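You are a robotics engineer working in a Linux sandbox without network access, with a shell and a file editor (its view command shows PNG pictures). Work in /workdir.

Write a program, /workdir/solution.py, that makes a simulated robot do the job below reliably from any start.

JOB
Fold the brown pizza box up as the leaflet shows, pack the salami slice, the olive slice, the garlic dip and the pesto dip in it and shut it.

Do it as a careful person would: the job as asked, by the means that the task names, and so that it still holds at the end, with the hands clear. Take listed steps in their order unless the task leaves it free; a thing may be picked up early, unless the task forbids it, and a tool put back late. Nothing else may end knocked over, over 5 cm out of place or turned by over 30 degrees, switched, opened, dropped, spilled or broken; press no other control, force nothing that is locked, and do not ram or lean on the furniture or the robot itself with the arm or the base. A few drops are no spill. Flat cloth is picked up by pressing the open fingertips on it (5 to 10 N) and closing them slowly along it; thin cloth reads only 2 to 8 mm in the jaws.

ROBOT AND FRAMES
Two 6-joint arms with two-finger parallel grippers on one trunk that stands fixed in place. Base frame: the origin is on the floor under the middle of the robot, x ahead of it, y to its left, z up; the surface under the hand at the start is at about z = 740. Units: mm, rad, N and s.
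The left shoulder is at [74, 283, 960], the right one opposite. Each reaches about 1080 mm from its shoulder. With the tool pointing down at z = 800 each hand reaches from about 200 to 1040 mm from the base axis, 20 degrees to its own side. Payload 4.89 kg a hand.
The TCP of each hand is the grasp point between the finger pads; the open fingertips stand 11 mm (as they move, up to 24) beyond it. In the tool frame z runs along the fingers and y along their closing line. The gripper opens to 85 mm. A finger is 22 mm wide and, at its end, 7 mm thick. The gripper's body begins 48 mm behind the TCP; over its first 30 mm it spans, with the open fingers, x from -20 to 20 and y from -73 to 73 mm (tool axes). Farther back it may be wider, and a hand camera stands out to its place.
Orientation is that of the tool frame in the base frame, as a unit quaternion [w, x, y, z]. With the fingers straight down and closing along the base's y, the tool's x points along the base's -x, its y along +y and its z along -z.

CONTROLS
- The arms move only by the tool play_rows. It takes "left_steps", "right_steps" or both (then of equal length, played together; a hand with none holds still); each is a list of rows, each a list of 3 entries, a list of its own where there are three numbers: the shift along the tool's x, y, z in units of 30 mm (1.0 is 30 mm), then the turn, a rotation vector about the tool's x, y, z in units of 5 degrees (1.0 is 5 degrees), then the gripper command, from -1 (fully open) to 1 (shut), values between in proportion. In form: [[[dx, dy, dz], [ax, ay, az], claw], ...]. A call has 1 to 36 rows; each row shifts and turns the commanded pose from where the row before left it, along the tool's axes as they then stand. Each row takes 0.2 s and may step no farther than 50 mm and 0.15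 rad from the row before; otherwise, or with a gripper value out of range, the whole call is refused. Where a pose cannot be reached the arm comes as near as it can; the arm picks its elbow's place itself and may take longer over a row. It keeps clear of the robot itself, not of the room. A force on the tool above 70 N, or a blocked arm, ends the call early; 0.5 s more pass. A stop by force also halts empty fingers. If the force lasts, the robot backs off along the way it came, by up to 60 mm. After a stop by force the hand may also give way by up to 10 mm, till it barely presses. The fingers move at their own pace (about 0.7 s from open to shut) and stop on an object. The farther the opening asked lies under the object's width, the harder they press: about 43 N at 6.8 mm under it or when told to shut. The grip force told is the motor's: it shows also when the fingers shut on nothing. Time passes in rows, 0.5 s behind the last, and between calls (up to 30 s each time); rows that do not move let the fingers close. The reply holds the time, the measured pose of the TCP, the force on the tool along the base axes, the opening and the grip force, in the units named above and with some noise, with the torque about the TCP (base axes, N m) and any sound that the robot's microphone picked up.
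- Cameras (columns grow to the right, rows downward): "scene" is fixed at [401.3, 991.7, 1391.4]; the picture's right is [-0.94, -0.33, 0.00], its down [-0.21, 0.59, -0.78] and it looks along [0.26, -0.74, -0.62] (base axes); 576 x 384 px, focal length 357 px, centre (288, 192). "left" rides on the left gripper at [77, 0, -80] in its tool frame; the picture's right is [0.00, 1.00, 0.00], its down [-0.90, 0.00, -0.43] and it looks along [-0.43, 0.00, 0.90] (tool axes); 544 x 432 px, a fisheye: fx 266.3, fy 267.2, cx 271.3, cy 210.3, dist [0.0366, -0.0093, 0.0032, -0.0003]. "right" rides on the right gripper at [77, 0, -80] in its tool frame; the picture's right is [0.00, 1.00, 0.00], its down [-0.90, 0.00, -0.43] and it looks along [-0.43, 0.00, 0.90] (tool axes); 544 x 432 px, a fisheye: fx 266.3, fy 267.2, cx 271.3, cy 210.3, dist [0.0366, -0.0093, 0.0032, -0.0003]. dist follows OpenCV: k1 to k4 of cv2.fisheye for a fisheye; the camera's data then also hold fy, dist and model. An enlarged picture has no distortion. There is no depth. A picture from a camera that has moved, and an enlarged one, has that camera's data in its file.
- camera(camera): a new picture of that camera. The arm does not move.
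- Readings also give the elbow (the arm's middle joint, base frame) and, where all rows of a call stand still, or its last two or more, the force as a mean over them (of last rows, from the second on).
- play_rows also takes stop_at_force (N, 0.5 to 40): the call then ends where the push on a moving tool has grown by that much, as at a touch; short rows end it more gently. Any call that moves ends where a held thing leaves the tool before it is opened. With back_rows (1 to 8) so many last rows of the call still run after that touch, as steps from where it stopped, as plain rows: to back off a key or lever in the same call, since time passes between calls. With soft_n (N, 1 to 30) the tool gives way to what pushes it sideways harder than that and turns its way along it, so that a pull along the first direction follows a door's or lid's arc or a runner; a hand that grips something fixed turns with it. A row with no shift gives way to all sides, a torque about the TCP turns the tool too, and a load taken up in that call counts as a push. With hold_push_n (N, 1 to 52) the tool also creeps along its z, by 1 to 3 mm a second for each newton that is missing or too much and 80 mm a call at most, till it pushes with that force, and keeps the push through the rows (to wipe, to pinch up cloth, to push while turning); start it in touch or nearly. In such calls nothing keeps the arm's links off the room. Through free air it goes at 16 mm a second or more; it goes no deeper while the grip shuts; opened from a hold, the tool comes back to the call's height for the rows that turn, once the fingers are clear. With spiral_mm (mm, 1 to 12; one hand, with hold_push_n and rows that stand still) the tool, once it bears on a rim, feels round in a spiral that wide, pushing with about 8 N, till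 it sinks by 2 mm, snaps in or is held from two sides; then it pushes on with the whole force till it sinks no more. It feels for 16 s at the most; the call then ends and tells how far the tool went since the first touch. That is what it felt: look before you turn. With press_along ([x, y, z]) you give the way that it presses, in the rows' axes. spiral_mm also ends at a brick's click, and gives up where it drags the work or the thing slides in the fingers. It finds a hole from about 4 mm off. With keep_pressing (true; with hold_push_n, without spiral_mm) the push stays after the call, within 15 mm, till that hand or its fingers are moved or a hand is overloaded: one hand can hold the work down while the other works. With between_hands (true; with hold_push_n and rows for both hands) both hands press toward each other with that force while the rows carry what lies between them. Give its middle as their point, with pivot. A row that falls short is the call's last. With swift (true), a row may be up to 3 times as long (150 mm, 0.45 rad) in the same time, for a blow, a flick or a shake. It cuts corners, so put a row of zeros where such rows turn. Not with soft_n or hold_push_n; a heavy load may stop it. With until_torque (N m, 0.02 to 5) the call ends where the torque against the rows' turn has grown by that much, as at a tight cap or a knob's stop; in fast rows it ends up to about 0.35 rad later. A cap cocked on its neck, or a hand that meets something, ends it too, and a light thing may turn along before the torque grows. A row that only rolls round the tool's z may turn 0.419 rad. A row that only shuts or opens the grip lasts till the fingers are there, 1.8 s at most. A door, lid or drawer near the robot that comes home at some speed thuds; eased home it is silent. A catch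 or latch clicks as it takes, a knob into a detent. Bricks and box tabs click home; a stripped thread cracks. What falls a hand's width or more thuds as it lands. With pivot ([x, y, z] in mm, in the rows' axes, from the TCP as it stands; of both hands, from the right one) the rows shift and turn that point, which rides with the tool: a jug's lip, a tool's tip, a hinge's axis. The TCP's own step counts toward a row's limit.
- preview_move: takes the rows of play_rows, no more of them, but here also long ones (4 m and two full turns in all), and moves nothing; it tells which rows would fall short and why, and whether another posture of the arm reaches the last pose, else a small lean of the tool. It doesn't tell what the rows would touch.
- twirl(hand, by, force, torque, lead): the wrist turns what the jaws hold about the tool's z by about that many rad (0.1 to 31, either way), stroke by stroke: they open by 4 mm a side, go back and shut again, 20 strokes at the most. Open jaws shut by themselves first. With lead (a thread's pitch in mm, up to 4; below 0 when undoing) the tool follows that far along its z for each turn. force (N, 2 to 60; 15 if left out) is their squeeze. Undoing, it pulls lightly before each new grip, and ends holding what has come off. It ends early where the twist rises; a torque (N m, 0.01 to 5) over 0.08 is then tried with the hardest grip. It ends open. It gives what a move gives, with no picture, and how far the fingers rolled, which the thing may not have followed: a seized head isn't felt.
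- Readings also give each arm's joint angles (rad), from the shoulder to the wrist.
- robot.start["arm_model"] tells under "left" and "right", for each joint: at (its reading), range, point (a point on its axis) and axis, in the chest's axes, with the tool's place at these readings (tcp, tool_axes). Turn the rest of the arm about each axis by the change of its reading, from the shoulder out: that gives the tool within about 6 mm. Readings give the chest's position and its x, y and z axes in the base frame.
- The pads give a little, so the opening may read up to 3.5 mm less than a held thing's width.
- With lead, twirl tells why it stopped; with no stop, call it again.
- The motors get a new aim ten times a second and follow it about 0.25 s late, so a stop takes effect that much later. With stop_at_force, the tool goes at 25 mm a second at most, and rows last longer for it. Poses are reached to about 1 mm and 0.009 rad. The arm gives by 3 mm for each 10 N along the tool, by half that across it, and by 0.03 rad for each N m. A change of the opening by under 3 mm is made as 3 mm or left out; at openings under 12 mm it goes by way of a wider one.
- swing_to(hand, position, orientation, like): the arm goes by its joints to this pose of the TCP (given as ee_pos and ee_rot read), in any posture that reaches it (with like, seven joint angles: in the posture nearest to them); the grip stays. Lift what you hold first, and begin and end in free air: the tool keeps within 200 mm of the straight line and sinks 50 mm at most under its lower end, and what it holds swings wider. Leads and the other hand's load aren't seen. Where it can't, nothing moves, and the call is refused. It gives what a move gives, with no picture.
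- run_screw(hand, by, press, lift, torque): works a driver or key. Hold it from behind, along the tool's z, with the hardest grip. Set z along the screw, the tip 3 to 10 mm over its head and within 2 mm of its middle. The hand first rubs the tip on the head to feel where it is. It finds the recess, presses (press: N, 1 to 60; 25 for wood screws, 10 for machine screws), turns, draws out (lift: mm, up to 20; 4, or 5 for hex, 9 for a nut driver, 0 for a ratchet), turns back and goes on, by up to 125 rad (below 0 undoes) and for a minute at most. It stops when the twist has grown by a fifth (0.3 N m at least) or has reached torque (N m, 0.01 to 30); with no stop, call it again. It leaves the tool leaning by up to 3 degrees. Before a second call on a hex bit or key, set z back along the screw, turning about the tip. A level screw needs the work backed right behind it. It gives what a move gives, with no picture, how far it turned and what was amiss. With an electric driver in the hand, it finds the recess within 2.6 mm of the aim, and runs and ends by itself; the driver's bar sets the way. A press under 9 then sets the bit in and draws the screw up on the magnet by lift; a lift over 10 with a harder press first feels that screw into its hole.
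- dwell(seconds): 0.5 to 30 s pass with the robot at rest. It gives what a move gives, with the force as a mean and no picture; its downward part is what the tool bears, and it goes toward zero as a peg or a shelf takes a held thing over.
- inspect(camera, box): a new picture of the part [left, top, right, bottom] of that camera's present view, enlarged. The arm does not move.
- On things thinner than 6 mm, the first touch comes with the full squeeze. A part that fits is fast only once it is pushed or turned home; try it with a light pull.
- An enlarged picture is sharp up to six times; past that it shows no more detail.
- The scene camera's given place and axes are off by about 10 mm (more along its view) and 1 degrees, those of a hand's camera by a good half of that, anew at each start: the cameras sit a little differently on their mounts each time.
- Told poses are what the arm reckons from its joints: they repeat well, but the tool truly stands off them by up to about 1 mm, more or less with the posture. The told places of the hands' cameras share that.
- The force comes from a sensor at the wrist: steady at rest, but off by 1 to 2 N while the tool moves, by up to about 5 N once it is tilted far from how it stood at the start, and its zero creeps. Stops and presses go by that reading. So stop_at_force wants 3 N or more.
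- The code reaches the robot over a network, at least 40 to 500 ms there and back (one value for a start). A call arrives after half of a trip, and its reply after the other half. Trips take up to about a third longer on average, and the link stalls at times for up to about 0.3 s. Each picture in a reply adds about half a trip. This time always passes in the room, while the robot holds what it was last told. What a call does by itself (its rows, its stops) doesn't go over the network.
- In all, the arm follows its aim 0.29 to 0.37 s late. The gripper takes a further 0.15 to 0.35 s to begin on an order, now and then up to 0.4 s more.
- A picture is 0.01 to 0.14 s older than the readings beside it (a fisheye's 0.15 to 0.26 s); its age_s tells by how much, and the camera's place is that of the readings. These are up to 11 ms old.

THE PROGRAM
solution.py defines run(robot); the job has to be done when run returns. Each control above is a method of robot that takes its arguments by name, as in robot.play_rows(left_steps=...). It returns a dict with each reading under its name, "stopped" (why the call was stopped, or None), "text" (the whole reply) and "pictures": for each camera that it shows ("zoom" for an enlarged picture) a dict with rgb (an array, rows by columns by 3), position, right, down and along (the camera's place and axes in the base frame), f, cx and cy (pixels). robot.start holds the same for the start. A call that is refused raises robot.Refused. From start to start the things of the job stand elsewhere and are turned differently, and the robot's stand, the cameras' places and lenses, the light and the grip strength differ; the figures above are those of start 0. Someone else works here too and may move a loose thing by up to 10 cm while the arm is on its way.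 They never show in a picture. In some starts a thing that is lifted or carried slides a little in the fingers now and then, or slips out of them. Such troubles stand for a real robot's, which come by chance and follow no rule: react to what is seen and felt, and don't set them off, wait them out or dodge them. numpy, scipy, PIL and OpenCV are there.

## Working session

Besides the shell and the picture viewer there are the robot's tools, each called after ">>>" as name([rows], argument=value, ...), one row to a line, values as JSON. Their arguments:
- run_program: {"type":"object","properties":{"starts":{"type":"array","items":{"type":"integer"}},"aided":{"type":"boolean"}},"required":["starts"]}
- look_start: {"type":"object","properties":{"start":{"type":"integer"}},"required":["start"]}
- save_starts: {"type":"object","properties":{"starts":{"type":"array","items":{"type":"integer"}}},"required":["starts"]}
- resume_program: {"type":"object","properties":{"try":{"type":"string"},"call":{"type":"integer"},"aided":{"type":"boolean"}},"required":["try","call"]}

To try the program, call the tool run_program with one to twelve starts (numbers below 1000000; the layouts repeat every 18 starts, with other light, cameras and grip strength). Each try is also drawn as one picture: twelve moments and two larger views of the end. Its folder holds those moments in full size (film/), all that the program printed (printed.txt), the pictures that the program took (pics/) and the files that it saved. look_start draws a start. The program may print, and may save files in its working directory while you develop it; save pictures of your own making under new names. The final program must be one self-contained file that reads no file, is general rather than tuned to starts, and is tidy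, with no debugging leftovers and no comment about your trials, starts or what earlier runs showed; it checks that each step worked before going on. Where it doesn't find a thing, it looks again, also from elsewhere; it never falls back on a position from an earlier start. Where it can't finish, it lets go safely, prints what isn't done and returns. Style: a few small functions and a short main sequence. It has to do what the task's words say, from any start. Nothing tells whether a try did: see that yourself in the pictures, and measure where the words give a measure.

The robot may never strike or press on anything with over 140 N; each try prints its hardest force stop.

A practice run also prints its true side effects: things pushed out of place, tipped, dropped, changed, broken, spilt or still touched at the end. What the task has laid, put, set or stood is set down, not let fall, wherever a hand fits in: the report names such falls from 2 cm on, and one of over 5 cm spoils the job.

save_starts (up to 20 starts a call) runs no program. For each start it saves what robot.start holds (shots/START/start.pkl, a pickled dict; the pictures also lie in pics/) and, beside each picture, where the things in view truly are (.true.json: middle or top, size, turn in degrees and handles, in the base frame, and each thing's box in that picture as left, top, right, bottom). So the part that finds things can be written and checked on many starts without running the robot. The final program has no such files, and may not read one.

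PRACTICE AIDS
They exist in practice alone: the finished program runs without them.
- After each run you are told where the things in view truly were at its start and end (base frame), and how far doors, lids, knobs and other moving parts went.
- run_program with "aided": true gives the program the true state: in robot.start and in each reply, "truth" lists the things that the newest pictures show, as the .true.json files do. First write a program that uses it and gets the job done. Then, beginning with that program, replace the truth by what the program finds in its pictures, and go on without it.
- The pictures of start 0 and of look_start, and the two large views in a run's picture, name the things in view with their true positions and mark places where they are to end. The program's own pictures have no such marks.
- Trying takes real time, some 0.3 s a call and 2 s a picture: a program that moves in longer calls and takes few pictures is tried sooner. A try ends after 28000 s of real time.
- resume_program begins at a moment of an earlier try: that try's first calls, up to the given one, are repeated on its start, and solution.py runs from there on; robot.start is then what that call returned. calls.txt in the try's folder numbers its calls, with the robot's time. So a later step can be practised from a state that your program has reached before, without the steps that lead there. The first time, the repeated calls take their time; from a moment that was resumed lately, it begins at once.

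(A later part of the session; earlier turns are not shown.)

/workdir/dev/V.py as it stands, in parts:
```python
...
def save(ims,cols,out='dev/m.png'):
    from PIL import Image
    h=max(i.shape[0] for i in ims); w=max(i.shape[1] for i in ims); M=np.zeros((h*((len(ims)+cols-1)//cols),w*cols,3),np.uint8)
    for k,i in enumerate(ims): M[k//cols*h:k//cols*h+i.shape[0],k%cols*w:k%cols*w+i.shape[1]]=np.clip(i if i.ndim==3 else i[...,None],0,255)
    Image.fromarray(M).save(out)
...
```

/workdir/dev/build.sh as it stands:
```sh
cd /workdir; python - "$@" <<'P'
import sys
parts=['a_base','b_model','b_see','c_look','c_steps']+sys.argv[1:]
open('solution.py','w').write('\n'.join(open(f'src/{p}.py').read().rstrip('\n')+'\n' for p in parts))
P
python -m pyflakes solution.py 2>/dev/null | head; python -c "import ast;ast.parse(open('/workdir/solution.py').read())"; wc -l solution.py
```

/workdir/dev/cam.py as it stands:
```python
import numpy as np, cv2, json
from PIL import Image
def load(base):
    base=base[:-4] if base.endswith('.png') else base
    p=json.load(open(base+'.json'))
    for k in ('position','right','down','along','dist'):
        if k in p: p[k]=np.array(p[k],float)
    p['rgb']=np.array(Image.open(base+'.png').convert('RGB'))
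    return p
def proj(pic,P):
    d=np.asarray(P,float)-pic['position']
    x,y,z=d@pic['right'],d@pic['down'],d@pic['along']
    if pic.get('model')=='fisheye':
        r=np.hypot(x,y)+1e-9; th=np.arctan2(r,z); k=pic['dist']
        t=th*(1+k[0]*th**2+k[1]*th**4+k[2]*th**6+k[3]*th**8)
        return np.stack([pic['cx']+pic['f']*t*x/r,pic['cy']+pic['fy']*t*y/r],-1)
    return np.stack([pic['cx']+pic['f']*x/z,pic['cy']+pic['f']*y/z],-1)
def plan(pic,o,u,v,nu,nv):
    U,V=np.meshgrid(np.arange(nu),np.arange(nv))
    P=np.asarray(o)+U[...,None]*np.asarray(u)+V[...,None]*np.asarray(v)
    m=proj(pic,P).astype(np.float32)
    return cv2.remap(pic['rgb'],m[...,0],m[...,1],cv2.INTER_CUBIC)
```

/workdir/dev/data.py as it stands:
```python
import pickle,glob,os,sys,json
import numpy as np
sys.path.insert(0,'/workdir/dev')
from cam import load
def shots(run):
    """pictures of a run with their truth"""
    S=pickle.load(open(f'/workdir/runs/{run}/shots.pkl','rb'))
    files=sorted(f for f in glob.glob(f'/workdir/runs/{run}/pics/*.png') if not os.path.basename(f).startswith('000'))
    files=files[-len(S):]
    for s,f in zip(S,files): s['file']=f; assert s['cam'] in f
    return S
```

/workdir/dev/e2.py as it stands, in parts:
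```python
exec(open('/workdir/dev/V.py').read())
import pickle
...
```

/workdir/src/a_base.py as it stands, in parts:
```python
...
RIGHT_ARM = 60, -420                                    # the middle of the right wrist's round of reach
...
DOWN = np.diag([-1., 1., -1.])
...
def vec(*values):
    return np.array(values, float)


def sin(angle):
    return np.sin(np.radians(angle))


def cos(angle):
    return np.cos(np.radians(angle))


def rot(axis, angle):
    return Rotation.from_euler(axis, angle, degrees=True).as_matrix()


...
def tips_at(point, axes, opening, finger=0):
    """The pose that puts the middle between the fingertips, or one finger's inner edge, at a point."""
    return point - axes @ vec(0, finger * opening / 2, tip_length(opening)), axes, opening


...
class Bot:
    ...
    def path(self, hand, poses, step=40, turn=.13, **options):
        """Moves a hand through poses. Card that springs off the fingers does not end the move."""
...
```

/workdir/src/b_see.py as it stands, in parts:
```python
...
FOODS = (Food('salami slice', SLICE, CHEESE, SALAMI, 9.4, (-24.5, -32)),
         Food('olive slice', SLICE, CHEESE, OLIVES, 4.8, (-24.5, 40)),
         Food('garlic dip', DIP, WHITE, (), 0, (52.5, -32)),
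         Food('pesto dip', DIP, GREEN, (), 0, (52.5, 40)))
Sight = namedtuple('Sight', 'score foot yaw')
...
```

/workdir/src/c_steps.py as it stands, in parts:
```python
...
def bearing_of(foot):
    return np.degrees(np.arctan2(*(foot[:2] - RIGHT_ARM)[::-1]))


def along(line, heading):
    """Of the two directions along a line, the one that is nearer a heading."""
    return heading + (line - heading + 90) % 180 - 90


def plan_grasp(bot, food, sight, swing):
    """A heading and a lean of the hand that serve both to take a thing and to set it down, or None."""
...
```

```bash
cd /workdir && for s in 37 39; do cat runs/064_start$s/printed.txt; grep -E " (ATTEMPT|FIT|T) " runs/064_start$s/log.txt | awk '$1>50' | sed -E 's/FW=89 IW=9[0-9] //; s/ (LFE|RFE|LBE|RBE|LS|RS|WT)=(8[7-9]|9[01])//g; s/\[.*//' | cut -c1-110 | paste -sd'|' | sed 's/|\([0-9]* ATTEMPT\)/\n\1/g' | cut -c1-420; echo; done
```

```text
62 T (760.5 140.5 -0.4) LS=82 RS=82|62 FIT - True 312 err (-1.0 -0.8 -0.0) dev () 
62 ATTEMPT fold_ear ('right', -1, -1) bad|68 T (761.4 140.7 -0.3) LFE=45 LS=82 RS=82|68 FIT near front ear True 297 err (-1.0 -0.7 0.0) dev (-41.0) |70 T (761.4 140.7 -0.3) LFE=45 LS=82 RS=82|70 FIT near front ear True 334 err (-2.1 -0.8 0.3) dev (-41.0) |72 T (761.4 140.7 -0.3) LFE=45 LS=82 RS=82|72 FIT near front ear True 383 err (-1.3 -0.8 0.0) dev (-41.0) 
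72 ATTEMPT fold_ear ('right', -1, -1) good|78 T (761.8 140.8 -0.6) LFE=86 LS=82 RS=82|78 FIT near front ear True 308 err (-0.8 -0.6 0.2) dev (-1.0) 
78 ATTEMPT fold_ear ('right', 1, -1) bad|84 T (762.1 140.8 -0.5) LFE=86 LS=82 RFE=41 RS=81|84 FIT far front ear True 255 err (-1.5 -0.7 0.1) dev (-45.0) |86 T (762.1 140.8 -0.5) LFE=86 LS=82 RFE=41 RS=81|86 FIT far front ear True 287 err (-2.7 -0.7 0.2) dev (-45.0) |88 T (762.1 140.8 -0.5) LFE=86 LS=82 RFE=41 RS=81|88 FIT far front ear True 338 err (-1.1 -0.6 0.1) dev (-45.0) 
88 ATTEMPT fold_ear ('right', 1, -1) good|94 T (762.8 141.2 -0.6) LFE=86 LS=82 RFE=82 RS=80|94 FIT far front ear True 291 err (-1.3 -1.2 0.0) dev (-1.0) |110 T (763.4 141.1 -0.8) FW=90 IW=102 WT=76|110 FIT inner wall True 198 err (-1.2 -0.3 -0.1) dev (0.0 0.0 0.0) |117 T (763.6 141.3 -0.8)|117 FIT inner wall True 204 err (-1.1 -0.6 -0.2) dev (0.0 0.0 0.0) |122 T (763.7 141.4 -0.9)|122 FIT - True 458 err (-0.4 0.2 0.2
136 ATTEMPT fold_ear ('left', -1, 1) bad|142 T (758.0 136.1 19.9) LBE=45 LS=92|142 FIT near back ear True 240 err (-0.7 0.8 0.2) dev (-41.0) |144 T (758.0 136.1 19.9) LBE=45 LS=92|144 FIT near back ear True 353 err (-0.1 0.9 0.3) dev (-37.0) |146 T (758.0 136.1 19.9) LBE=45 LS=92|146 FIT near back ear True 369 err (-0.2 0.8 0.3) dev (-37.0) 
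146 ATTEMPT fold_ear ('left', -1, 1) good|152 T (759.0 136.1 19.9) LBE=86 LS=92|152 FIT near back ear True 281 err (-0.8 0.8 0.4) dev (-1.0) 
152 ATTEMPT fold_ear ('left', 1, 1) bad|158 T (759.0 136.5 20.1) LBE=86 LS=92 RBE=45|158 FIT far back ear True 223 err (0.3 1.2 0.5) dev (-37.0) |160 T (759.0 136.5 20.1) LBE=86 LS=92 RBE=45|160 FIT far back ear True 319 err (-0.1 1.0 0.3) dev (-41.0) |162 T (759.0 136.5 20.1) LBE=86 LS=92 RBE=45|162 FIT far back ear True 353 err (0.4 0.8 0.3) dev (-41.0) 
162 ATTEMPT fold_ear ('left', 1, 1) good|168 T (760.0 136.5 20.1) LBE=86 RBE=86|168 FIT far back ear True 247 err (-1.2 0.5 0.1) dev (-1.0) |174 T (761.0 136.7 20.1) BW=36|174 FIT back wall True 273 err (-1.7 1.5 0.1) dev (1.0 0.5) 
174 ATTEMPT fold_wing (-1,) bad|181 T (761.8 137.3 20.4) BW=36|181 FIT near wing True 274 err (-1.5 1.6 -0.0) dev (-24.1) |183 T (762.2 137.5 20.2) BW=36|183 FIT near wing True 330 err (-1.0 1.3 0.1) dev (-24.5) |185 T (762.2 137.5 20.2) BW=36|185 FIT near wing True 318 err (-1.5 1.4 0.1) dev (-22.9) 
185 ATTEMPT fold_wing (-1,) good|198 T (764.0 138.1 19.9) BW=37 RBE=86|198 FIT near wing True 262 err (-2.0 1.7 0.2) dev (5.0) 
198 ATTEMPT fold_wing (1,) bad|205 T (764.0 138.1 20.2) BW=35 LBE=86 RBE=86|205 FIT far wing True 250 err (-1.4 1.9 0.1) dev (-24.0) |207 T (764.0 138.1 20.2) BW=35 LBE=86 RBE=86|207 FIT far wing True 407 err (-0.9 1.4 0.1) dev (-26.1) |209 T (764.0 138.1 20.2) BW=35 LBE=86 RBE=86|209 FIT far wing True 316 err (-0.7 0.0 0.2) dev (-31.9) 
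209 ATTEMPT fold_wing (1,) good|221 T (763.8 137.7 20.7) BW=37 LBE=86 RBE=86|221 FIT far wing True 256 err (-1.6 1.8 0.1) dev (3.0) 
221 ATTEMPT fold_flap () bad|228 T (764.0 138.1 20.6) BW=35 LBE=86 RBE=86|228 FIT flap True 243 err (-0.6 0.4 0.3) dev (-32.1) |230 T (764.2 138.1 20.6) BW=35 LBE=86 RBE=86|230 FIT flap True 364 err (-0.6 0.2 0.1) dev (-30.0) |232 T (764.2 138.1 20.6) BW=35 LBE=86 RBE=86|232 FIT flap True 287 err (-0.4 -0.5 0.3) dev (-34.3) 
232 ATTEMPT fold_flap () good|239 T (764.4 138.3 20.9) BW=35 LBE=86 RBE=86|239 FIT flap True 205 err (-0.5 0.2 -0.0) dev (0.7) |335 T (nan nan nan) FL=66 LID=4 LW=96 RW=94|335 FIT - True 365 err (nan nan nan) dev () 
335 ATTEMPT shut_lid () bad|349 T (764.7 130.6 20.8) FL=66 LID=30 LW=96 RW=94|349 FIT flap True 142 err (-2.2 -0.6 -0.2) dev (-39.6 -66.0 -14.2) |351 T (764.8 130.6 20.7) FL=66 LID=30 LW=96 RW=94|351 FIT flap True 247 err (-1.4 -0.1 0.3) dev (-40.8 -64.2 -14.2) |353 T (nan nan nan) FL=66 LID=30 LW=96 RW=94|353 FIT flap True 249 err (nan nan nan) dev (-39.5 -64.5 -14.2) 
353 ATTEMPT shut_lid () good|372 T (765.0 129.3 20.8) FL=87 LID=92 LW=96 RW=94|372 FIT flap True 172 err (-2.1 -1.2 -0.1) dev (0.7 0.2 0.0) 

62 T (661.5 163.7 -0.4) LS=83 RS=82|62 FIT - True 280 err (-1.4 -0.1 0.1) dev () 
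62 ATTEMPT fold_ear ('right', -1, -1) bad|68 T (662.4 164.5 -0.3) LFE=46 LS=83 RS=82|68 FIT near front ear True 268 err (-1.4 -0.4 0.2) dev (-37.0) |70 T (662.4 164.5 -0.3) LFE=46 LS=83 RS=82|70 FIT near front ear True 345 err (-2.1 -0.2 0.2) dev (-41.0) |72 T (662.4 164.5 -0.3) LFE=46 LS=83 RS=82|72 FIT near front ear True 377 err (-1.6 -0.2 0.2) dev (-41.0) 
72 ATTEMPT fold_ear ('right', -1, -1) good|78 T (662.7 164.5 -0.4) LS=83 RS=82|78 FIT near front ear True 278 err (-1.1 -0.2 0.1) dev (3.0) 
78 ATTEMPT fold_ear ('right', 1, -1) bad|84 T (662.8 164.5 -0.5) LS=83 RFE=41 RS=81|84 FIT far front ear True 225 err (-1.2 -0.2 0.2) dev (-45.0) |86 T (662.8 164.5 -0.5) LS=83 RFE=41 RS=81|86 FIT far front ear True 288 err (-1.9 -0.1 0.3) dev (-45.0) |88 T (663.2 164.7 -0.4) LS=83 RFE=41 RS=81|88 FIT far front ear True 293 err (-1.6 -0.2 0.1) dev (-45.0) 
88 ATTEMPT fold_ear ('right', 1, -1) good|94 T (663.5 164.7 -0.4) LS=83 RFE=82 RS=79|94 FIT far front ear True 274 err (-1.3 0.1 -0.0) dev (-1.0) |110 T (664.4 165.1 -0.5) FW=90 IW=103 WT=76|110 FIT inner wall True 193 err (-1.5 0.7 -0.0) dev (0.0 0.0 0.0) |117 T (664.8 165.3 -0.6)|117 FIT inner wall True 188 err (-1.5 0.6 0.1) dev (0.0 0.0 0.0) |122 T (664.8 165.3 -0.5)|122 FIT - True 458 err (0.2 -0.5 -0.1) dev () 
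136 ATTEMPT fold_ear ('left', -1, 1) bad|142 T (660.0 156.7 16.2) LBE=46|142 FIT near back ear True 332 err (0.9 -0.5 0.1) dev (-41.0) |144 T (660.0 156.7 16.2) LBE=46|144 FIT near back ear True 329 err (0.7 -0.4 0.1) dev (-41.0) |146 T (660.0 156.7 16.2) LBE=46|146 FIT near back ear True 364 err (0.6 -0.0 0.1) dev (-41.0) 
146 ATTEMPT fold_ear ('left', -1, 1) good|152 T (660.4 157.1 16.5) LBE=86 LS=92|152 FIT near back ear True 288 err (0.7 -0.6 -0.1) dev (-1.0) 
152 ATTEMPT fold_ear ('left', 1, 1) bad|158 T (661.0 157.1 16.3) LBE=86 LS=92 RBE=46|158 FIT far back ear True 243 err (0.8 -0.2 0.2) dev (-41.0) |160 T (661.0 157.1 16.3) LBE=86 LS=92 RBE=46|160 FIT far back ear True 292 err (0.8 -0.0 0.2) dev (-41.0) |162 T (661.0 157.1 16.3) LBE=86 LS=92 RBE=46|162 FIT far back ear True 298 err (0.8 0.3 0.3) dev (-41.0) 
162 ATTEMPT fold_ear ('left', 1, 1) good|168 T (661.4 157.1 16.5) LBE=86 RBE=86|168 FIT far back ear True 257 err (0.1 -0.5 -0.2) dev (-1.0) |174 T (662.4 157.3 16.6) BW=36|174 FIT back wall True 280 err (-0.5 0.8 -0.3) dev (-1.2 1.1) 
174 ATTEMPT fold_wing (-1,) bad|181 T (663.2 157.9 16.5) BW=37|181 FIT near wing True 228 err (-1.0 0.3 -0.2) dev (-23.6) |183 T (663.4 157.9 16.6) BW=37|183 FIT near wing True 220 err (0.0 -0.3 -0.1) dev (-23.8) |185 T (663.4 157.9 16.6) BW=37|185 FIT near wing True 318 err (-0.1 0.7 -0.1) dev (-22.1) 
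185 ATTEMPT fold_wing (-1,) good|198 T (665.0 158.5 16.2) BW=37|198 FIT near wing True 234 err (-0.5 0.5 -0.2) dev (2.6) 
198 ATTEMPT fold_wing (1,) bad|205 T (665.6 158.5 16.4) BW=38 RBE=86|205 FIT far wing True 239 err (-0.5 1.1 -0.1) dev (-24.4) |207 T (665.6 158.5 16.4) BW=38 RBE=86|207 FIT far wing True 280 err (0.4 -0.9 -0.2) dev (-33.6) |209 T (665.6 158.5 16.4) BW=38 RBE=86|209 FIT far wing True 254 err (0.1 -1.1 -0.1) dev (-32.8) 
209 ATTEMPT fold_wing (1,) good|221 T (665.6 158.5 16.7) BW=37 RBE=86|221 FIT far wing True 241 err (-0.3 0.2 0.0) dev (3.3) 
221 ATTEMPT fold_flap () bad|228 T (665.8 158.5 16.8) BW=36 LBE=86 RBE=86|228 FIT flap True 191 err (-0.3 -0.7 -0.1) dev (-31.1) |230 T (665.8 158.5 16.8) BW=36 LBE=86 RBE=86|230 FIT flap True 298 err (-0.1 -0.7 -0.1) dev (-28.2) |232 T (665.8 158.5 16.8) BW=36 LBE=86 RBE=86|232 FIT flap True 229 err (0.0 -0.8 -0.2) dev (-31.7) 
232 ATTEMPT fold_flap () good|239 T (665.8 158.5 16.8) BW=36 LBE=86 RBE=86|239 FIT flap True 181 err (-0.1 -0.8 -0.0) dev (0.2) |335 T (nan nan nan) FL=66 LID=2 LW=94 RW=94|335 FIT - True 328 err (nan nan nan) dev () 
335 ATTEMPT shut_lid () bad|349 T (666.7 147.6 17.0) FL=66 LID=30 LW=94 RW=94|349 FIT flap True 92 err (-2.2 0.5 -0.2) dev (-38.7 -66.1 -14.8) |351 T (667.1 147.9 16.5) FL=66 LID=30 LW=94 RW=94|351 FIT flap True 251 err (-2.0 0.7 0.8) dev (-38.7 -66.7 -14.8) |353 T (nan nan nan) FL=66 LID=30 LW=94 RW=94|353 FIT flap True 245 err (nan nan nan) dev (-38.6 -66.4 -14.8) 
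353 ATTEMPT shut_lid () good|372 T (666.7 149.1 17.2) FL=88 LID=92 LW=93 RW=94|372 FIT flap True 165 err (-2.6 0.2 0.1) dev (0.7 0.3 0.0) 
```

```bash
cd /workdir && python dev/sabotage.py fold_front raise_lid && bash dev/build.sh z_log z_bad
```

```text
1222 solution.py
```

>>> run_program(starts=[37,39], aided=true)

```text
start 37: the program ran to its end; ended at 836 s after 307 calls; force stops 0; side effects: none; picture: runs/065_start37/film.png
truly, at the start (base frame, mm): brown pizza box middle [809.0, 128.0, 741.0], turned 2.0 degrees; salami slice middle [739.0, -165.0, 760.0], turned -96.0 degrees; brown pizza box inside top [809.0, 129.0, 743.0], turned 2.0 degrees; olive slice middle [821.0, -174.0, 760.0], turned -96.0 degrees; garlic dip middle [907.0, -148.0, 763.0], turned -96.0 degrees; pesto dip middle [939.0, -222.0, 763.0], turned -96.0 degrees; brown pizza box left side middle [693.0, 124.0, 741.0], turned to 0.0 degrees (shut 90.0, open 0.0); brown pizza box left back ear middle [689.0, 245.0, 741.0], turned to 0.0 degrees (shut 90.0, open 0.0); brown pizza box left front ear middle [697.0, 1.0, 741.0], turned to -0.0 degrees (shut 90.0, open 0.0); brown pizza box left lid wing middle [695.0, 366.0, 741.0], turned to 0.0 degrees (shut 90.0, open 0.0); soap valve middle [748.0, -405.0, 752.0], turned -90.0 degrees; bristle head middle [678.0, -475.0, 759.0], turned -90.0 degrees; brown pizza box back wall middle [805.0, 249.0, 741.0], turned to -0.0 degrees (shut 90.0, open 0.0); serving board middle [839.0, -176.0, 745.0], turned -96.0 degrees; brown pizza box front wall middle [813.0, 6.0, 741.0], turned to -0.0 degrees (shut 90.0, open 0.0); brown pizza box lid middle [802.0, 366.0, 741.0], turned to 0.0 degrees (shut 90.0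, open 0.0)
truly, at the end (base frame, mm): brown pizza box middle [765.0, 137.0, 741.0], turned 20.0 degrees; salami slice middle [752.0, 99.0, 753.0], turned -159.0 degrees; brown pizza box inside top [764.0, 139.0, 743.0], turned 20.0 degrees; olive slice middle [728.0, 169.0, 753.0], turned -160.0 degrees; garlic dip middle [826.0, 127.0, 756.0], turned -94.0 degrees; pesto dip middle [802.0, 196.0, 756.0], turned -88.0 degrees; brown pizza box wall top middle [797.0, 49.0, 792.0], turned to 86.5 degrees (shut 90.0, open 0.0); brown pizza box lid flap middle [794.0, 57.0, 772.0], turned to 87.5 degrees (shut 90.0, open 0.0); brown pizza box front wall middle [798.0, 46.0, 767.0], turned to 89.4 degrees (shut 90.0, open 0.0); brown pizza box inner wall middle [795.0, 53.0, 767.0], turned to 92.7 degrees (shut 90.0, open 0.0); brown pizza box lid middle [762.0, 144.0, 792.0], turned to 92.1 degrees (shut 90.0, open 0.0); brown pizza box right lid wing middle [844.0, 170.0, 773.0], turned to 93.8 degrees (shut 90.0, open 0.0); brown pizza box right side middle [850.0, 169.0, 767.0], turned to 90.3 degrees (shut 90.0, open 0.0); brown pizza box left lid wing middle [682.0, 111.0, 773.0], turned to 92.0 degrees (shut 90.0, open 0.0); brown pizza box left side middle [679.0, 106.0, 767.0], turned to 90.3 degrees (shut 90.0, open 0.0); serving board middle [839.0, -176.0, 745.0], turned -96.0 degrees
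truly, parts that move: brown pizza box left side turns from 90 (shut) to 0 (open) degrees: 0 at the start, 0 to 137.7 on the way, 90.3 at the end; brown pizza box left back ear turns from 90 (shut) to 0 (open) degrees: 0 at the start, -6.4 to 144.8 on the way, 89.5 at the end; brown pizza box left front ear turns from 90 (shut) to 0 (open) degrees: -0 at the start, -6.5 to 144 on the way, 89.6 at the end; brown pizza box left lid wing turns from 90 (shut) to 0 (open) degrees: 0 at the start, 0 to 154.2 on the way, 92 at the end; brown pizza box back wall turns from 90 (shut) to 0 (open) degrees: -0 at the start, -0 to 90.5 on the way, 87.4 at the end; brown pizza box front wall turns from 90 (shut) to 0 (open) degrees: -0 at the start, -0.1 to 91.1 on the way, 89.4 at the end; brown pizza box lid turns from 90 (shut) to 0 (open) degrees: 0 at the start, -0.6 to 92.1 on the way, 92.1 at the end; brown pizza box right back ear turns from 90 (shut) to 0 (open) degrees: 0 at the start, -6.7 to 144.3 on the way, 89.5 at the end

start 39: the program ran to its end; ended at 811 s after 303 calls; force stops 0; side effects: none; picture: runs/065_start39/film.png
truly, at the start (base frame, mm): brown pizza box middle [716.0, 199.0, 741.0], turned 0.0 degrees; salami slice middle [623.0, -218.0, 760.0], turned -64.0 degrees; brown pizza box inside top [716.0, 200.0, 743.0], turned 0.0 degrees; olive slice middle [696.0, -182.0, 760.0], turned -64.0 degrees; garlic dip middle [755.0, -113.0, 763.0], turned -64.0 degrees; pesto dip middle [822.0, -158.0, 763.0], turned -64.0 degrees; soap valve middle [648.0, -355.0, 752.0], turned -90.0 degrees; pump spring middle [678.0, -425.0, 753.0], turned -90.0 degrees; bristle head middle [578.0, -425.0, 759.0], turned -90.0 degrees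; brown pizza box left side middle [599.0, 198.0, 741.0], turned to 0.0 degrees (shut 90.0, open 0.0); pump piston middle [748.0, -380.0, 754.0], turned -90.0 degrees; brown pizza box left front ear middle [600.0, 76.0, 741.0], turned to -0.0 degrees (shut 90.0, open 0.0); brown pizza box left back ear middle [599.0, 320.0, 741.0], turned to 0.0 degrees (shut 90.0, open 0.0); brush stand middle [658.0, -540.0, 751.0], turned -90.0 degrees; serving board middle [712.0, -174.0, 745.0], turned -64.0 degrees; brown pizza box front wall middle [716.0, 77.0, 741.0], turned to -0.0 degrees (shut 90.0, open 0.0)
truly, at the end (base frame, mm): brown pizza box middle [664.0, 156.0, 741.0], turned 17.0 degrees; salami slice middle [651.0, 117.0, 753.0], turned 17.0 degrees; brown pizza box inside top [663.0, 157.0, 743.0], turned 17.0 degrees; olive slice middle [630.0, 188.0, 753.0], turned 17.0 degrees; garlic dip middle [725.0, 140.0, 756.0], turned -71.0 degrees; pesto dip middle [702.0, 210.0, 756.0], turned -65.0 degrees; brown pizza box wall top middle [691.0, 66.0, 792.0], turned to 87.6 degrees (shut 90.0, open 0.0); brown pizza box lid flap middle [688.0, 74.0, 772.0], turned to 87.4 degrees (shut 90.0, open 0.0); brown pizza box front wall middle [692.0, 63.0, 767.0], turned to 89.4 degrees (shut 90.0, open 0.0); brown pizza box inner wall middle [690.0, 70.0, 767.0], turned to 91.6 degrees (shut 90.0, open 0.0); brown pizza box lid middle [661.0, 162.0, 792.0], turned to 92.1 degrees (shut 90.0, open 0.0); brown pizza box right lid wing middle [745.0, 184.0, 772.0], turned to 91.3 degrees (shut 90.0, open 0.0); brown pizza box right side middle [751.0, 182.0, 767.0], turned to 90.4 degrees (shut 90.0, open 0.0); brown pizza box left lid wing middle [579.0, 133.0, 773.0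], turned to 88.0 degrees (shut 90.0, open 0.0); brown pizza box left side middle [576.0, 129.0, 767.0], turned to 90.3 degrees (shut 90.0, open 0.0); serving board middle [712.0, -174.0, 745.0], turned -64.0 degrees
truly, parts that move: brown pizza box left side turns from 90 (shut) to 0 (open) degrees: 0 at the start, 0 to 139.8 on the way, 90.3 at the end; brown pizza box left front ear turns from 90 (shut) to 0 (open) degrees: -0 at the start, -10.8 to 143.6 on the way, 89.6 at the end; brown pizza box left back ear turns from 90 (shut) to 0 (open) degrees: 0 at the start, -10.8 to 144.3 on the way, 89.5 at the end; brown pizza box front wall turns from 90 (shut) to 0 (open) degrees: -0 at the start, -0.1 to 90.6 on the way, 89.4 at the end; brown pizza box back wall turns from 90 (shut) to 0 (open) degrees: -0 at the start, -0 to 90.5 on the way, 87.4 at the end; brown pizza box right back ear turns from 90 (shut) to 0 (open) degrees: 0 at the start, -7.9 to 145.1 on the way, 89.5 at the end; brown pizza box right side turns from 90 (shut) to 0 (open) degrees: 0 at the start, 0 to 138.4 on the way, 90.4 at the end; brown pizza box lid turns from 90 (shut) to 0 (open) degrees: 0 at the start, -0.6 to 92.1 on the way, 92.1 at the end
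```

```bash
cd /workdir && bash dev/build.sh && sed -n '200,206p' runs/063_start108/calls.txt | cut -c1-260; grep -c . runs/063_start108/calls.txt; for d in runs/063_start1* runs/055_start{21,34,46}; do echo "$d left:$(grep -c 'held thing' $d/calls.txt) pics:$(ls $d/pics/*.png | wc -l)"; done
```

```text
1121 solution.py
200 654.1 s play_rows
201 655.5 s play_rows
202 657.0 s play_rows
203 657.3 s camera
204 659.2 s play_rows
205 659.5 s camera
206 660.9 s play_rows
319
runs/063_start100 left:0 pics:54
runs/063_start101 left:0 pics:52
runs/063_start102 left:0 pics:57
runs/063_start103 left:0 pics:53
runs/063_start104 left:0 pics:51
runs/063_start105 left:0 pics:54
runs/063_start106 left:0 pics:52
runs/063_start107 left:0 pics:54
runs/063_start108 left:0 pics:58
runs/063_start109 left:0 pics:52
runs/063_start110 left:0 pics:52
runs/063_start111 left:0 pics:52
runs/055_start21 left:0 pics:55
runs/055_start34 left:0 pics:57
runs/055_start46 left:0 pics:57
```

```bash
cd /workdir
cat > dev/pk.py <<'E'
import sys,glob,json,os
import numpy as np
for d in sorted(glob.glob(f'/workdir/runs/{sys.argv[1]}*')):
    fs=[f for f in sorted(glob.glob(d+'/pics/*.json')) if not os.path.basename(f).startswith('000')]
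    seq=''.join('L' if 'left' in f else 'r' for f in fs)
    print(os.path.basename(d),len(fs),seq,repr(open(d+'/printed.txt').read()[:150]))
E
python dev/pk.py 063
cat > dev/pm.py <<'E'
exec(open('/workdir/dev/V.py').read())
d=sys.argv[1]; fs=[f for f in sorted(glob.glob(f'/workdir/runs/{d}/pics/*.png')) if not os.path.basename(f).startswith('000')]
a,b=int(sys.argv[2]),int(sys.argv[3]); ims=[]
for f in fs[a:b]:
    im=cv2.resize(cv2.imread(f)[...,::-1].copy(),None,fx=.45,fy=.45,interpolation=cv2.INTER_AREA); cv2.putText(im,os.path.basename(f)[:5],(2,14),0,.5,(255,255,0),1); ims.append(im)
save(ims,6)
E
python dev/pm.py 063_start108 -28 -2
```

```text
063_start100 51 LLLLLLrrrLLLrrrrrLLLLLLLLLLLrrrrrrrrrrrrrrrrrrrrrLr ''
063_start101 49 LLLLLLrrrLLLrrrrrLLLLLLLLLrrrrrrrrrrrrrrrrrrrrrLr ''
063_start102 54 LLLLLLLrrrLLLrrrrrLLLLLLLLLrrrrrrrrrrrrrrrrrrrrrrrrrLr ''
063_start103 50 LLLLLLLrrrLLLrrrrrLLLLLLLLLrrrrrrrrrrrrrrrrrrrrrLr ''
063_start104 48 LLLLLrrrLLLrrrrrLLLLLLLLLrrrrrrrrrrrrrrrrrrrrrLr ''
063_start105 51 LLLLLLrrrLLLrrrrrLLLLLLLLLrrrrrrrrrrrrrrrrrrrrrrrLr ''
063_start106 49 LLLLLLrrrLLLrrrrrLLLLLLLLLrrrrrrrrrrrrrrrrrrrrrLr ''
063_start107 51 LLLLLLrrrLLLrrrrrLLLLLLLLLLLrrrrrrrrrrrrrrrrrrrrrLr ''
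063_start108 55 LLLLLLrrrLLLrrrrrLLLLLLLLLLLrrrrrrrrrrrrrrrrrrrrrrrrrLr ''
063_start109 49 LLLLLLrrrLLLrrrrrLLLLLLLLLrrrrrrrrrrrrrrrrrrrrrLr ''
063_start110 49 LLLLLLrrrLLLrrrrrLLLLLLLLLrrrrrrrrrrrrrrrrrrrrrLr ''
063_start111 49 LLLLLLrrrLLLrrrrrLLLLLLLLLrrrrrrrrrrrrrrrrrrrrrLr ''
```

View /workdir/dev/m.png

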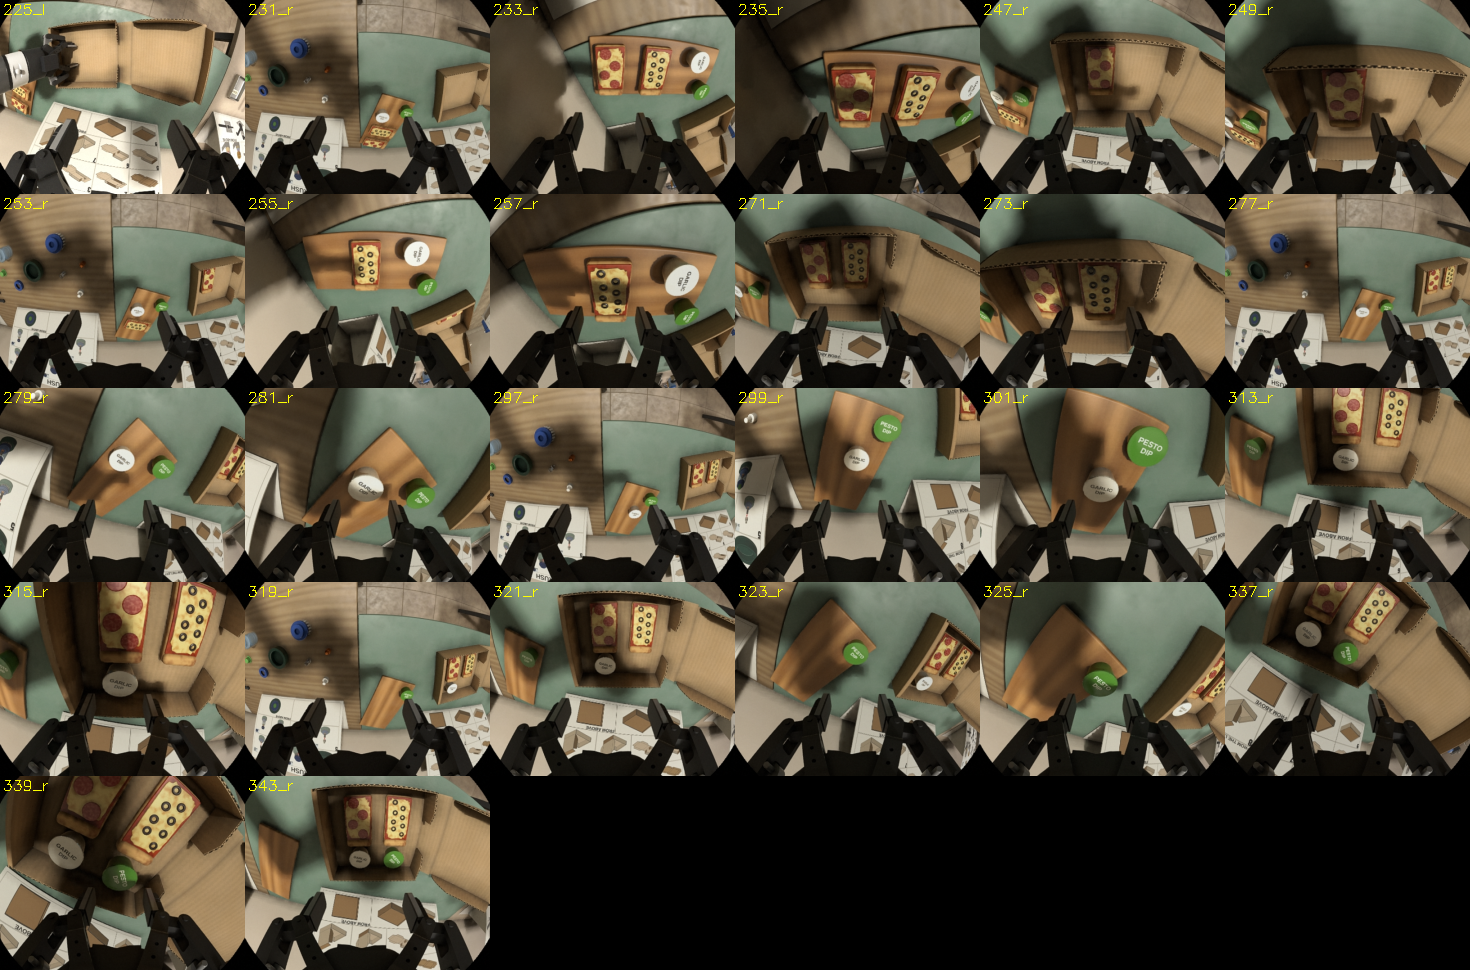

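```bash
cd /workdir && cat > dev/lay.py <<'E'
import json,glob,numpy as np,pickle
rows={}
for s in range(1000,1060):
    T={}
    for f in glob.glob(f'/workdir/shots/{s}/pics/*.true.json'):
        j=json.load(open(f)); j=j if isinstance(j,list) else j.get('things',j.get('truth'))
        for t in j: T[t['name']]=t
    rows.setdefault(s%18,{}).update(T)
out=[]
for k in sorted(rows):
    T=rows[k]; g=lambda n:(T[n].get('centre') or T[n].get('middle')) if n in T else [np.nan]*3
    b=g('brown pizza box'); sb=g('serving board'); edge=g('soap valve')[0]-98
    print(k,'edge',round(edge) if edge==edge else edge,'box',round(b[0]-edge) if edge==edge else b[0],round(b[1]),round(T['brown pizza box']['yaw']),'board',round(sb[0]-edge) if edge==edge else sb[0],round(sb[1]),round(T['serving board']['yaw']),'valve y',round(g('soap valve')[1]) if edge==edge else '', 'maxfood x',round(max(g(n)[0] for n in ('salami slice','olive slice','garlic dip','pesto dip'))))
    out.append((k,edge,b,T['brown pizza box']['yaw'],sb,T['serving board']['yaw'],g('soap valve')[1],{n:g(n) for n in ('salami slice','olive slice','garlic dip','pesto dip')}))
pickle.dump(out,open('/workdir/dev/lay.pkl','wb'))
E
python dev/lay.py
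```

```text
Traceback (most recent call last):
  File "/workdir/dev/lay.py", line 13, in <module>
    print(k,'edge',round(edge) if edge==edge else edge,'box',round(b[0]-edge) if edge==edge else b[0],round(b[1]),round(T['brown pizza box']['yaw']),'board',round(sb[0]-edge) if edge==edge else sb[0],round(sb[1]),round(T['serving board']['yaw']),'valve y',round(g('soap valve')[1]) if edge==edge else '', 'maxfood x',round(max(g(n)[0] for n in ('salami slice','olive slice','garlic dip','pesto dip'))))
                                                                                                                                                             ~~~~~^^^^^^^^^^^^
ValueError: cannot convert float NaN to integer
```

```bash
cd /workdir && ls shots | wc -l; ls shots/1000 shots/1000/pics; python - <<'E'
import json,glob
for f in glob.glob('/workdir/shots/1000/pics/*.true.json'):
    j=json.load(open(f)); print(f,type(j), str(j)[:400])
E
ls dev | tr '\n' ' '
```

```text
78
shots/1000:
pics
start.pkl

shots/1000/pics:
000_left.json
000_left.png
000_left.true.json
000_right.json
000_right.png
000_right.true.json
000_scene.json
000_scene.png
000_scene.true.json
/workdir/shots/1000/pics/000_scene.true.json <class 'dict'> {'time_s': 0.0, 'things': [{'name': 'brown pizza box', 'centre': [634.0, 182.0, 741.0], 'size': [183.0, 193.0, 3.0], 'yaw': 9.0, 'tilt': 0, 'foot_top_z': [740.0, 743.0], 'box': [226, 167, 325, 231]}, {'name': 'salami slice', 'centre': [797.0, -111.0, 760.0], 'size': [100.0, 50.0, 21.0], 'yaw': 109.0, 'tilt': 0, 'foot_top_z': [750.0, 771.0], 'box': [260, 109, 280, 130]}, {'name': 'brown pizza box i
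/workdir/shots/1000/pics/000_right.true.json <class 'dict'> {'time_s': 0.0, 'things': [{'name': 'brown pizza box', 'centre': [634.0, 182.0, 741.0], 'size': [183.0, 193.0, 3.0], 'yaw': 9.0, 'tilt': 0, 'foot_top_z': [740.0, 743.0], 'box': [410, 146, 497, 248]}, {'name': 'salami slice', 'centre': [797.0, -111.0, 760.0], 'size': [100.0, 50.0, 21.0], 'yaw': 109.0, 'tilt': 0, 'foot_top_z': [750.0, 771.0], 'box': [286, 263, 340, 297]}, {'name': 'brown pizza box i
/workdir/shots/1000/pics/000_left.true.json <class 'dict'> {'time_s': 0.0, 'things': [{'name': 'brown pizza box', 'centre': [634.0, 182.0, 741.0], 'size': [183.0, 193.0, 3.0], 'yaw': 9.0, 'tilt': 0, 'foot_top_z': [740.0, 743.0], 'box': [155, 106, 309, 244]}, {'name': 'salami slice', 'centre': [797.0, -111.0, 760.0], 'size': [100.0, 50.0, 21.0], 'yaw': 109.0, 'tilt': 0, 'foot_top_z': [750.0, 771.0], 'box': [68, 248, 117, 288]}, {'name': 'brown pizza box in
D0.pkl D1.pkl V.py avg.npy build.sh cam.py colours.pkl data.py e1.py e2.py e3.py ears.pkl exp.py exp15.py f0.py f1.py f10.py f11.py f11_0.pkl f11_1.pkl f12.py f13.py f2.py f3.py f4.py f5.py f6.py f7.py f8.py f9.py fake.py flip.pkl flipD.pkl g1.py g2.py g3.py glob.pkl ik.py k1.py lay.py lib0.py lib1.py lib2.py lib2_039.py ls.py m.png m2.png mont.py mounts.pkl o0 o0.txt o1.txt par.sh pk.py pm.py r2.py r3.py r4.py r5.py r6.py reach.py s1.py sabotage.py sheet.py sheet_left0.png sheet_left1.png sheet_right0.png sheet_right1.png sheet_scene0.png sheet_scene1.png sub.py sum.py tab.py v0.py v1.py v10.py v2.py v3.py v4.py v5.py v6.py v7.py v8.py v9.py 
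```

```bash
cd /workdir && cat > dev/lay.py <<'E'
import json,glob,numpy as np,pickle,os
rows={}
for d in glob.glob('/workdir/shots/*'):
    s=int(os.path.basename(d))
    for f in glob.glob(f'{d}/pics/*.true.json'):
        rows.setdefault(s%18,{}).update({t['name']:t for t in json.load(open(f))['things']})
out=[]; F=('salami slice','olive slice','garlic dip','pesto dip')
for k in sorted(rows):
    T=rows[k]; g=lambda n:np.array(T[n]['centre']) if n in T else np.full(3,np.nan)
    b=g('brown pizza box'); sb=g('serving board'); v=g('soap valve'); edge=v[0]-98; y0=v[1]+305
    print('%2d edge %.0f y0 %4.0f box %.0f %4.0f %4.0f  board %.0f %4.0f %4.0f  maxfood x %.0f'%(k,edge,y0,b[0]-edge,b[1]-y0,T['brown pizza box']['yaw'],sb[0]-edge,sb[1]-y0,T['serving board']['yaw'],np.nanmax([g(n)[0] for n in F])))
    out.append(dict(k=k,edge=edge,y0=y0,box=b,byaw=T['brown pizza box']['yaw'],board=sb,yaw=T['serving board']['yaw'],food={n:g(n) for n in F}))
pickle.dump(out,open('/workdir/dev/lay.pkl','wb')); print(T['serving board']['size'])
E
python dev/lay.py; head -30 dev/ik.py | cut -c1-200
```

```text
import numpy as np, pickle
from scipy.spatial.transform import Rotation as Rot
M=pickle.load(open('/workdir/shots/0/start.pkl','rb'))['arm_model']
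IDX=[0,1,3,4,5,6]
def fk(h,q):
    m=M[h]; R=np.eye(3); t=np.zeros(3); ax=[];pt=[]
    for i,j in enumerate(IDX):
        a=np.array(m['axis'][j]); a/=np.linalg.norm(a); p=np.array(m['point'][j])+[0,0,960]
        ax.append(R@a); pt.append(R@p+t)
        Rj=Rot.from_rotvec(a*(q[i]-m['at'][j])).as_matrix()
        t=R@(p-Rj@p)+t; R=R@Rj
    return R@(np.array(m['tcp'])+[0,0,960])+t, R@np.array(m['tool_axes']).T, np.array(ax), np.array(pt)
def ik(h,p,R,q=None):
    m=M[h]; q=np.array([m['at'][j] for j in IDX]) if q is None else q.copy()
    lo,hi=np.array([m['range'][j] for j in IDX]).T
    for it in range(200):
        pp,RR,ax,pt=fk(h,q)
        e=np.r_[p-pp,300*Rot.from_matrix(R@RR.T).as_rotvec()]
        if np.linalg.norm(e)<0.05: break
        J=np.vstack([np.cross(ax,pp-pt).T,300*ax.T])
        dq=np.linalg.solve(J.T@J+100*np.eye(6),J.T@e); dq*=min(1,0.2/np.abs(dq).max())
        q=np.clip(q+dq,lo,hi)
    return q,np.linalg.norm(e)Traceback (most recent call last):
  File "/workdir/dev/lay.py", line 11, in <module>
    print('%2d edge %.0f y0 %4.0f box %.0f %4.0f %4.0f  board %.0f %4.0f %4.0f  maxfood x %.0f'%(k,edge,y0,b[0]-edge,b[1]-y0,T['brown pizza box']['yaw'],sb[0]-edge,sb[1]-y0,T['serving board']['yaw'],np.nanmax([g(n)[0] for n in F])))
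                                                                                                                                                                             ~^^^^^^^^^^^^^^^^^
KeyError: 'serving board'
```

```bash
cd /workdir && python - <<'E'
s=open('dev/lay.py').read()
s=s.replace("sb=g('serving board');","ax=(g('olive slice')-g('salami slice'))[:2]; ax/=np.linalg.norm(ax); sb=np.r_[g('olive slice')[:2]+18*ax,0];").replace("T['serving board']['yaw']","T['olive slice']['yaw']").replace("; print(T['serving board']['size'])","")
open('dev/lay.py','w').write(s)
E
python dev/lay.py
```

```text
 0 edge 500 y0   50 box 162  225   18  board 326 -128   73  maxfood x 921
 1 edge 650 y0 -100 box 159  228    2  board 189  -76  -96  maxfood x 939
 2 edge 600 y0 -100 box 155  215   -9  board 208 -118   86  maxfood x 907
 3 edge 550 y0  -50 box 166  248    0  board 162 -124  -64  maxfood x 822
 4 edge 550 y0    0 box 180  234   -3  board 185  -84   98  maxfood x 834
 5 edge 650 y0 -100 box 154  250   -6  board 204  -96   77  maxfood x 952
 6 edge 550 y0  -50 box 150  184   22  board 200 -158   76  maxfood x 847
 7 edge 600 y0  -50 box 143  228   -4  board 212 -141   70  maxfood x 906
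 8 edge 600 y0    0 box 174  219   11  board 338 -119  -89  maxfood x 1044
 9 edge 650 y0 -100 box 176  196   -9  board 173  -83  -87  maxfood x 929
10 edge 500 y0    0 box 134  183    9  board 202 -143  109  maxfood x 797
11 edge 600 y0  -50 box 145  184   14  board 236 -141   78  maxfood x 934
12 edge 650 y0   50 box 164  254   33  board 239 -110  -78  maxfood x 999
13 edge 550 y0    0 box 145  209   14  board 277 -144  -62  maxfood x 936
14 edge 550 y0 -100 box 131  218    3  board 197 -167  175  maxfood x 776
15 edge 650 y0 -100 box 163  168   19  board 284 -130  114  maxfood x 1025
16 edge 550 y0   50 box 197  239    4  board 249 -109 -100  maxfood x 896
17 edge 500 y0 -100 box 136  245  -10  board 213 -100  -75  maxfood x 823
```

```bash
cd /workdir && cat > dev/mc.py <<'E'
exec(open('/workdir/dev/V.py').read())
import pickle, ik as IK
L=pickle.load(open('/workdir/dev/lay.pkl','rb'))
class B(Bot):
    def __init__(s): pass
from collections import Counter
C=Counter(); bad=[]
for l in L:
  for edge in (500,550,600,650):
    for y0 in (-100,-50,0,50):
        b=B(); x=edge+105; b.edge=edge
        b.place=vec(max(x,655)+3,max(170+y0*.5,np.interp(x,[605,755],[170,135])),np.interp(x,[605,755],[14,20]))
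        st='ok'
        for f in FOODS:
            p=l['food'][f.name]
            if np.isnan(p[0]): continue
            foot=vec(p[0]-l['edge']+edge,p[1]-l['y0']+y0,750); s=Sight(1,foot,l['yaw'])
            if plan_grasp(b,f,s,0) is None:
                heading = along(s.yaw + 90, bearing_of(foot)) if f.spots else bearing_of(foot)
                out = vec(cos(heading), sin(heading), 0)
                pose = tips_at(foot + 46 * out + vec(0, 0, 12.5), rot('z', heading) @ rot('y', -35) @ DOWN, 30)
                e=max(IK.ik('right',pose[0]+[0,0,z],pose[1])[1] for z in (0,70))
                r=np.linalg.norm((pose[0] - 255 * pose[1][:, 2])[:2] - RIGHT_ARM)
                if e>3: st='fail'; bad.append((l['k'],edge,y0,f.name,foot[:2],round(np.linalg.norm(foot[:2])),round(r),round(e)))
                elif st=='ok': st='pull'
        C[st]+=1
print(C)
for x in bad: print(*x)
E
python dev/mc.py
```

```text
Counter({'ok': 255, 'pull': 22, 'fail': 11})
0 600 50 salami slice [1021. -108.] 1027 919 170
0 650 -100 salami slice [1071. -258.] 1102 923 203
0 650 -50 salami slice [1071. -208.] 1091 935 192
0 650 0 salami slice [1071. -158.] 1083 949 266
0 650 50 salami slice [1071. -108.] 1076 966 365
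8 650 -100 pesto dip [1094. -251.] 1122 934 198
8 650 -50 pesto dip [1094. -201.] 1112 943 246
8 650 0 garlic dip [1052.  -82.] 1055 934 199
8 650 0 pesto dip [1094. -151.] 1104 954 347
8 650 50 garlic dip [1052.  -32.] 1052 951 336
8 650 50 pesto dip [1094. -101.] 1099 968 392
15 650 0 salami slice [1025.  -89.] 1029 907 117
15 650 50 salami slice [1025.  -39.] 1026 924 220
```

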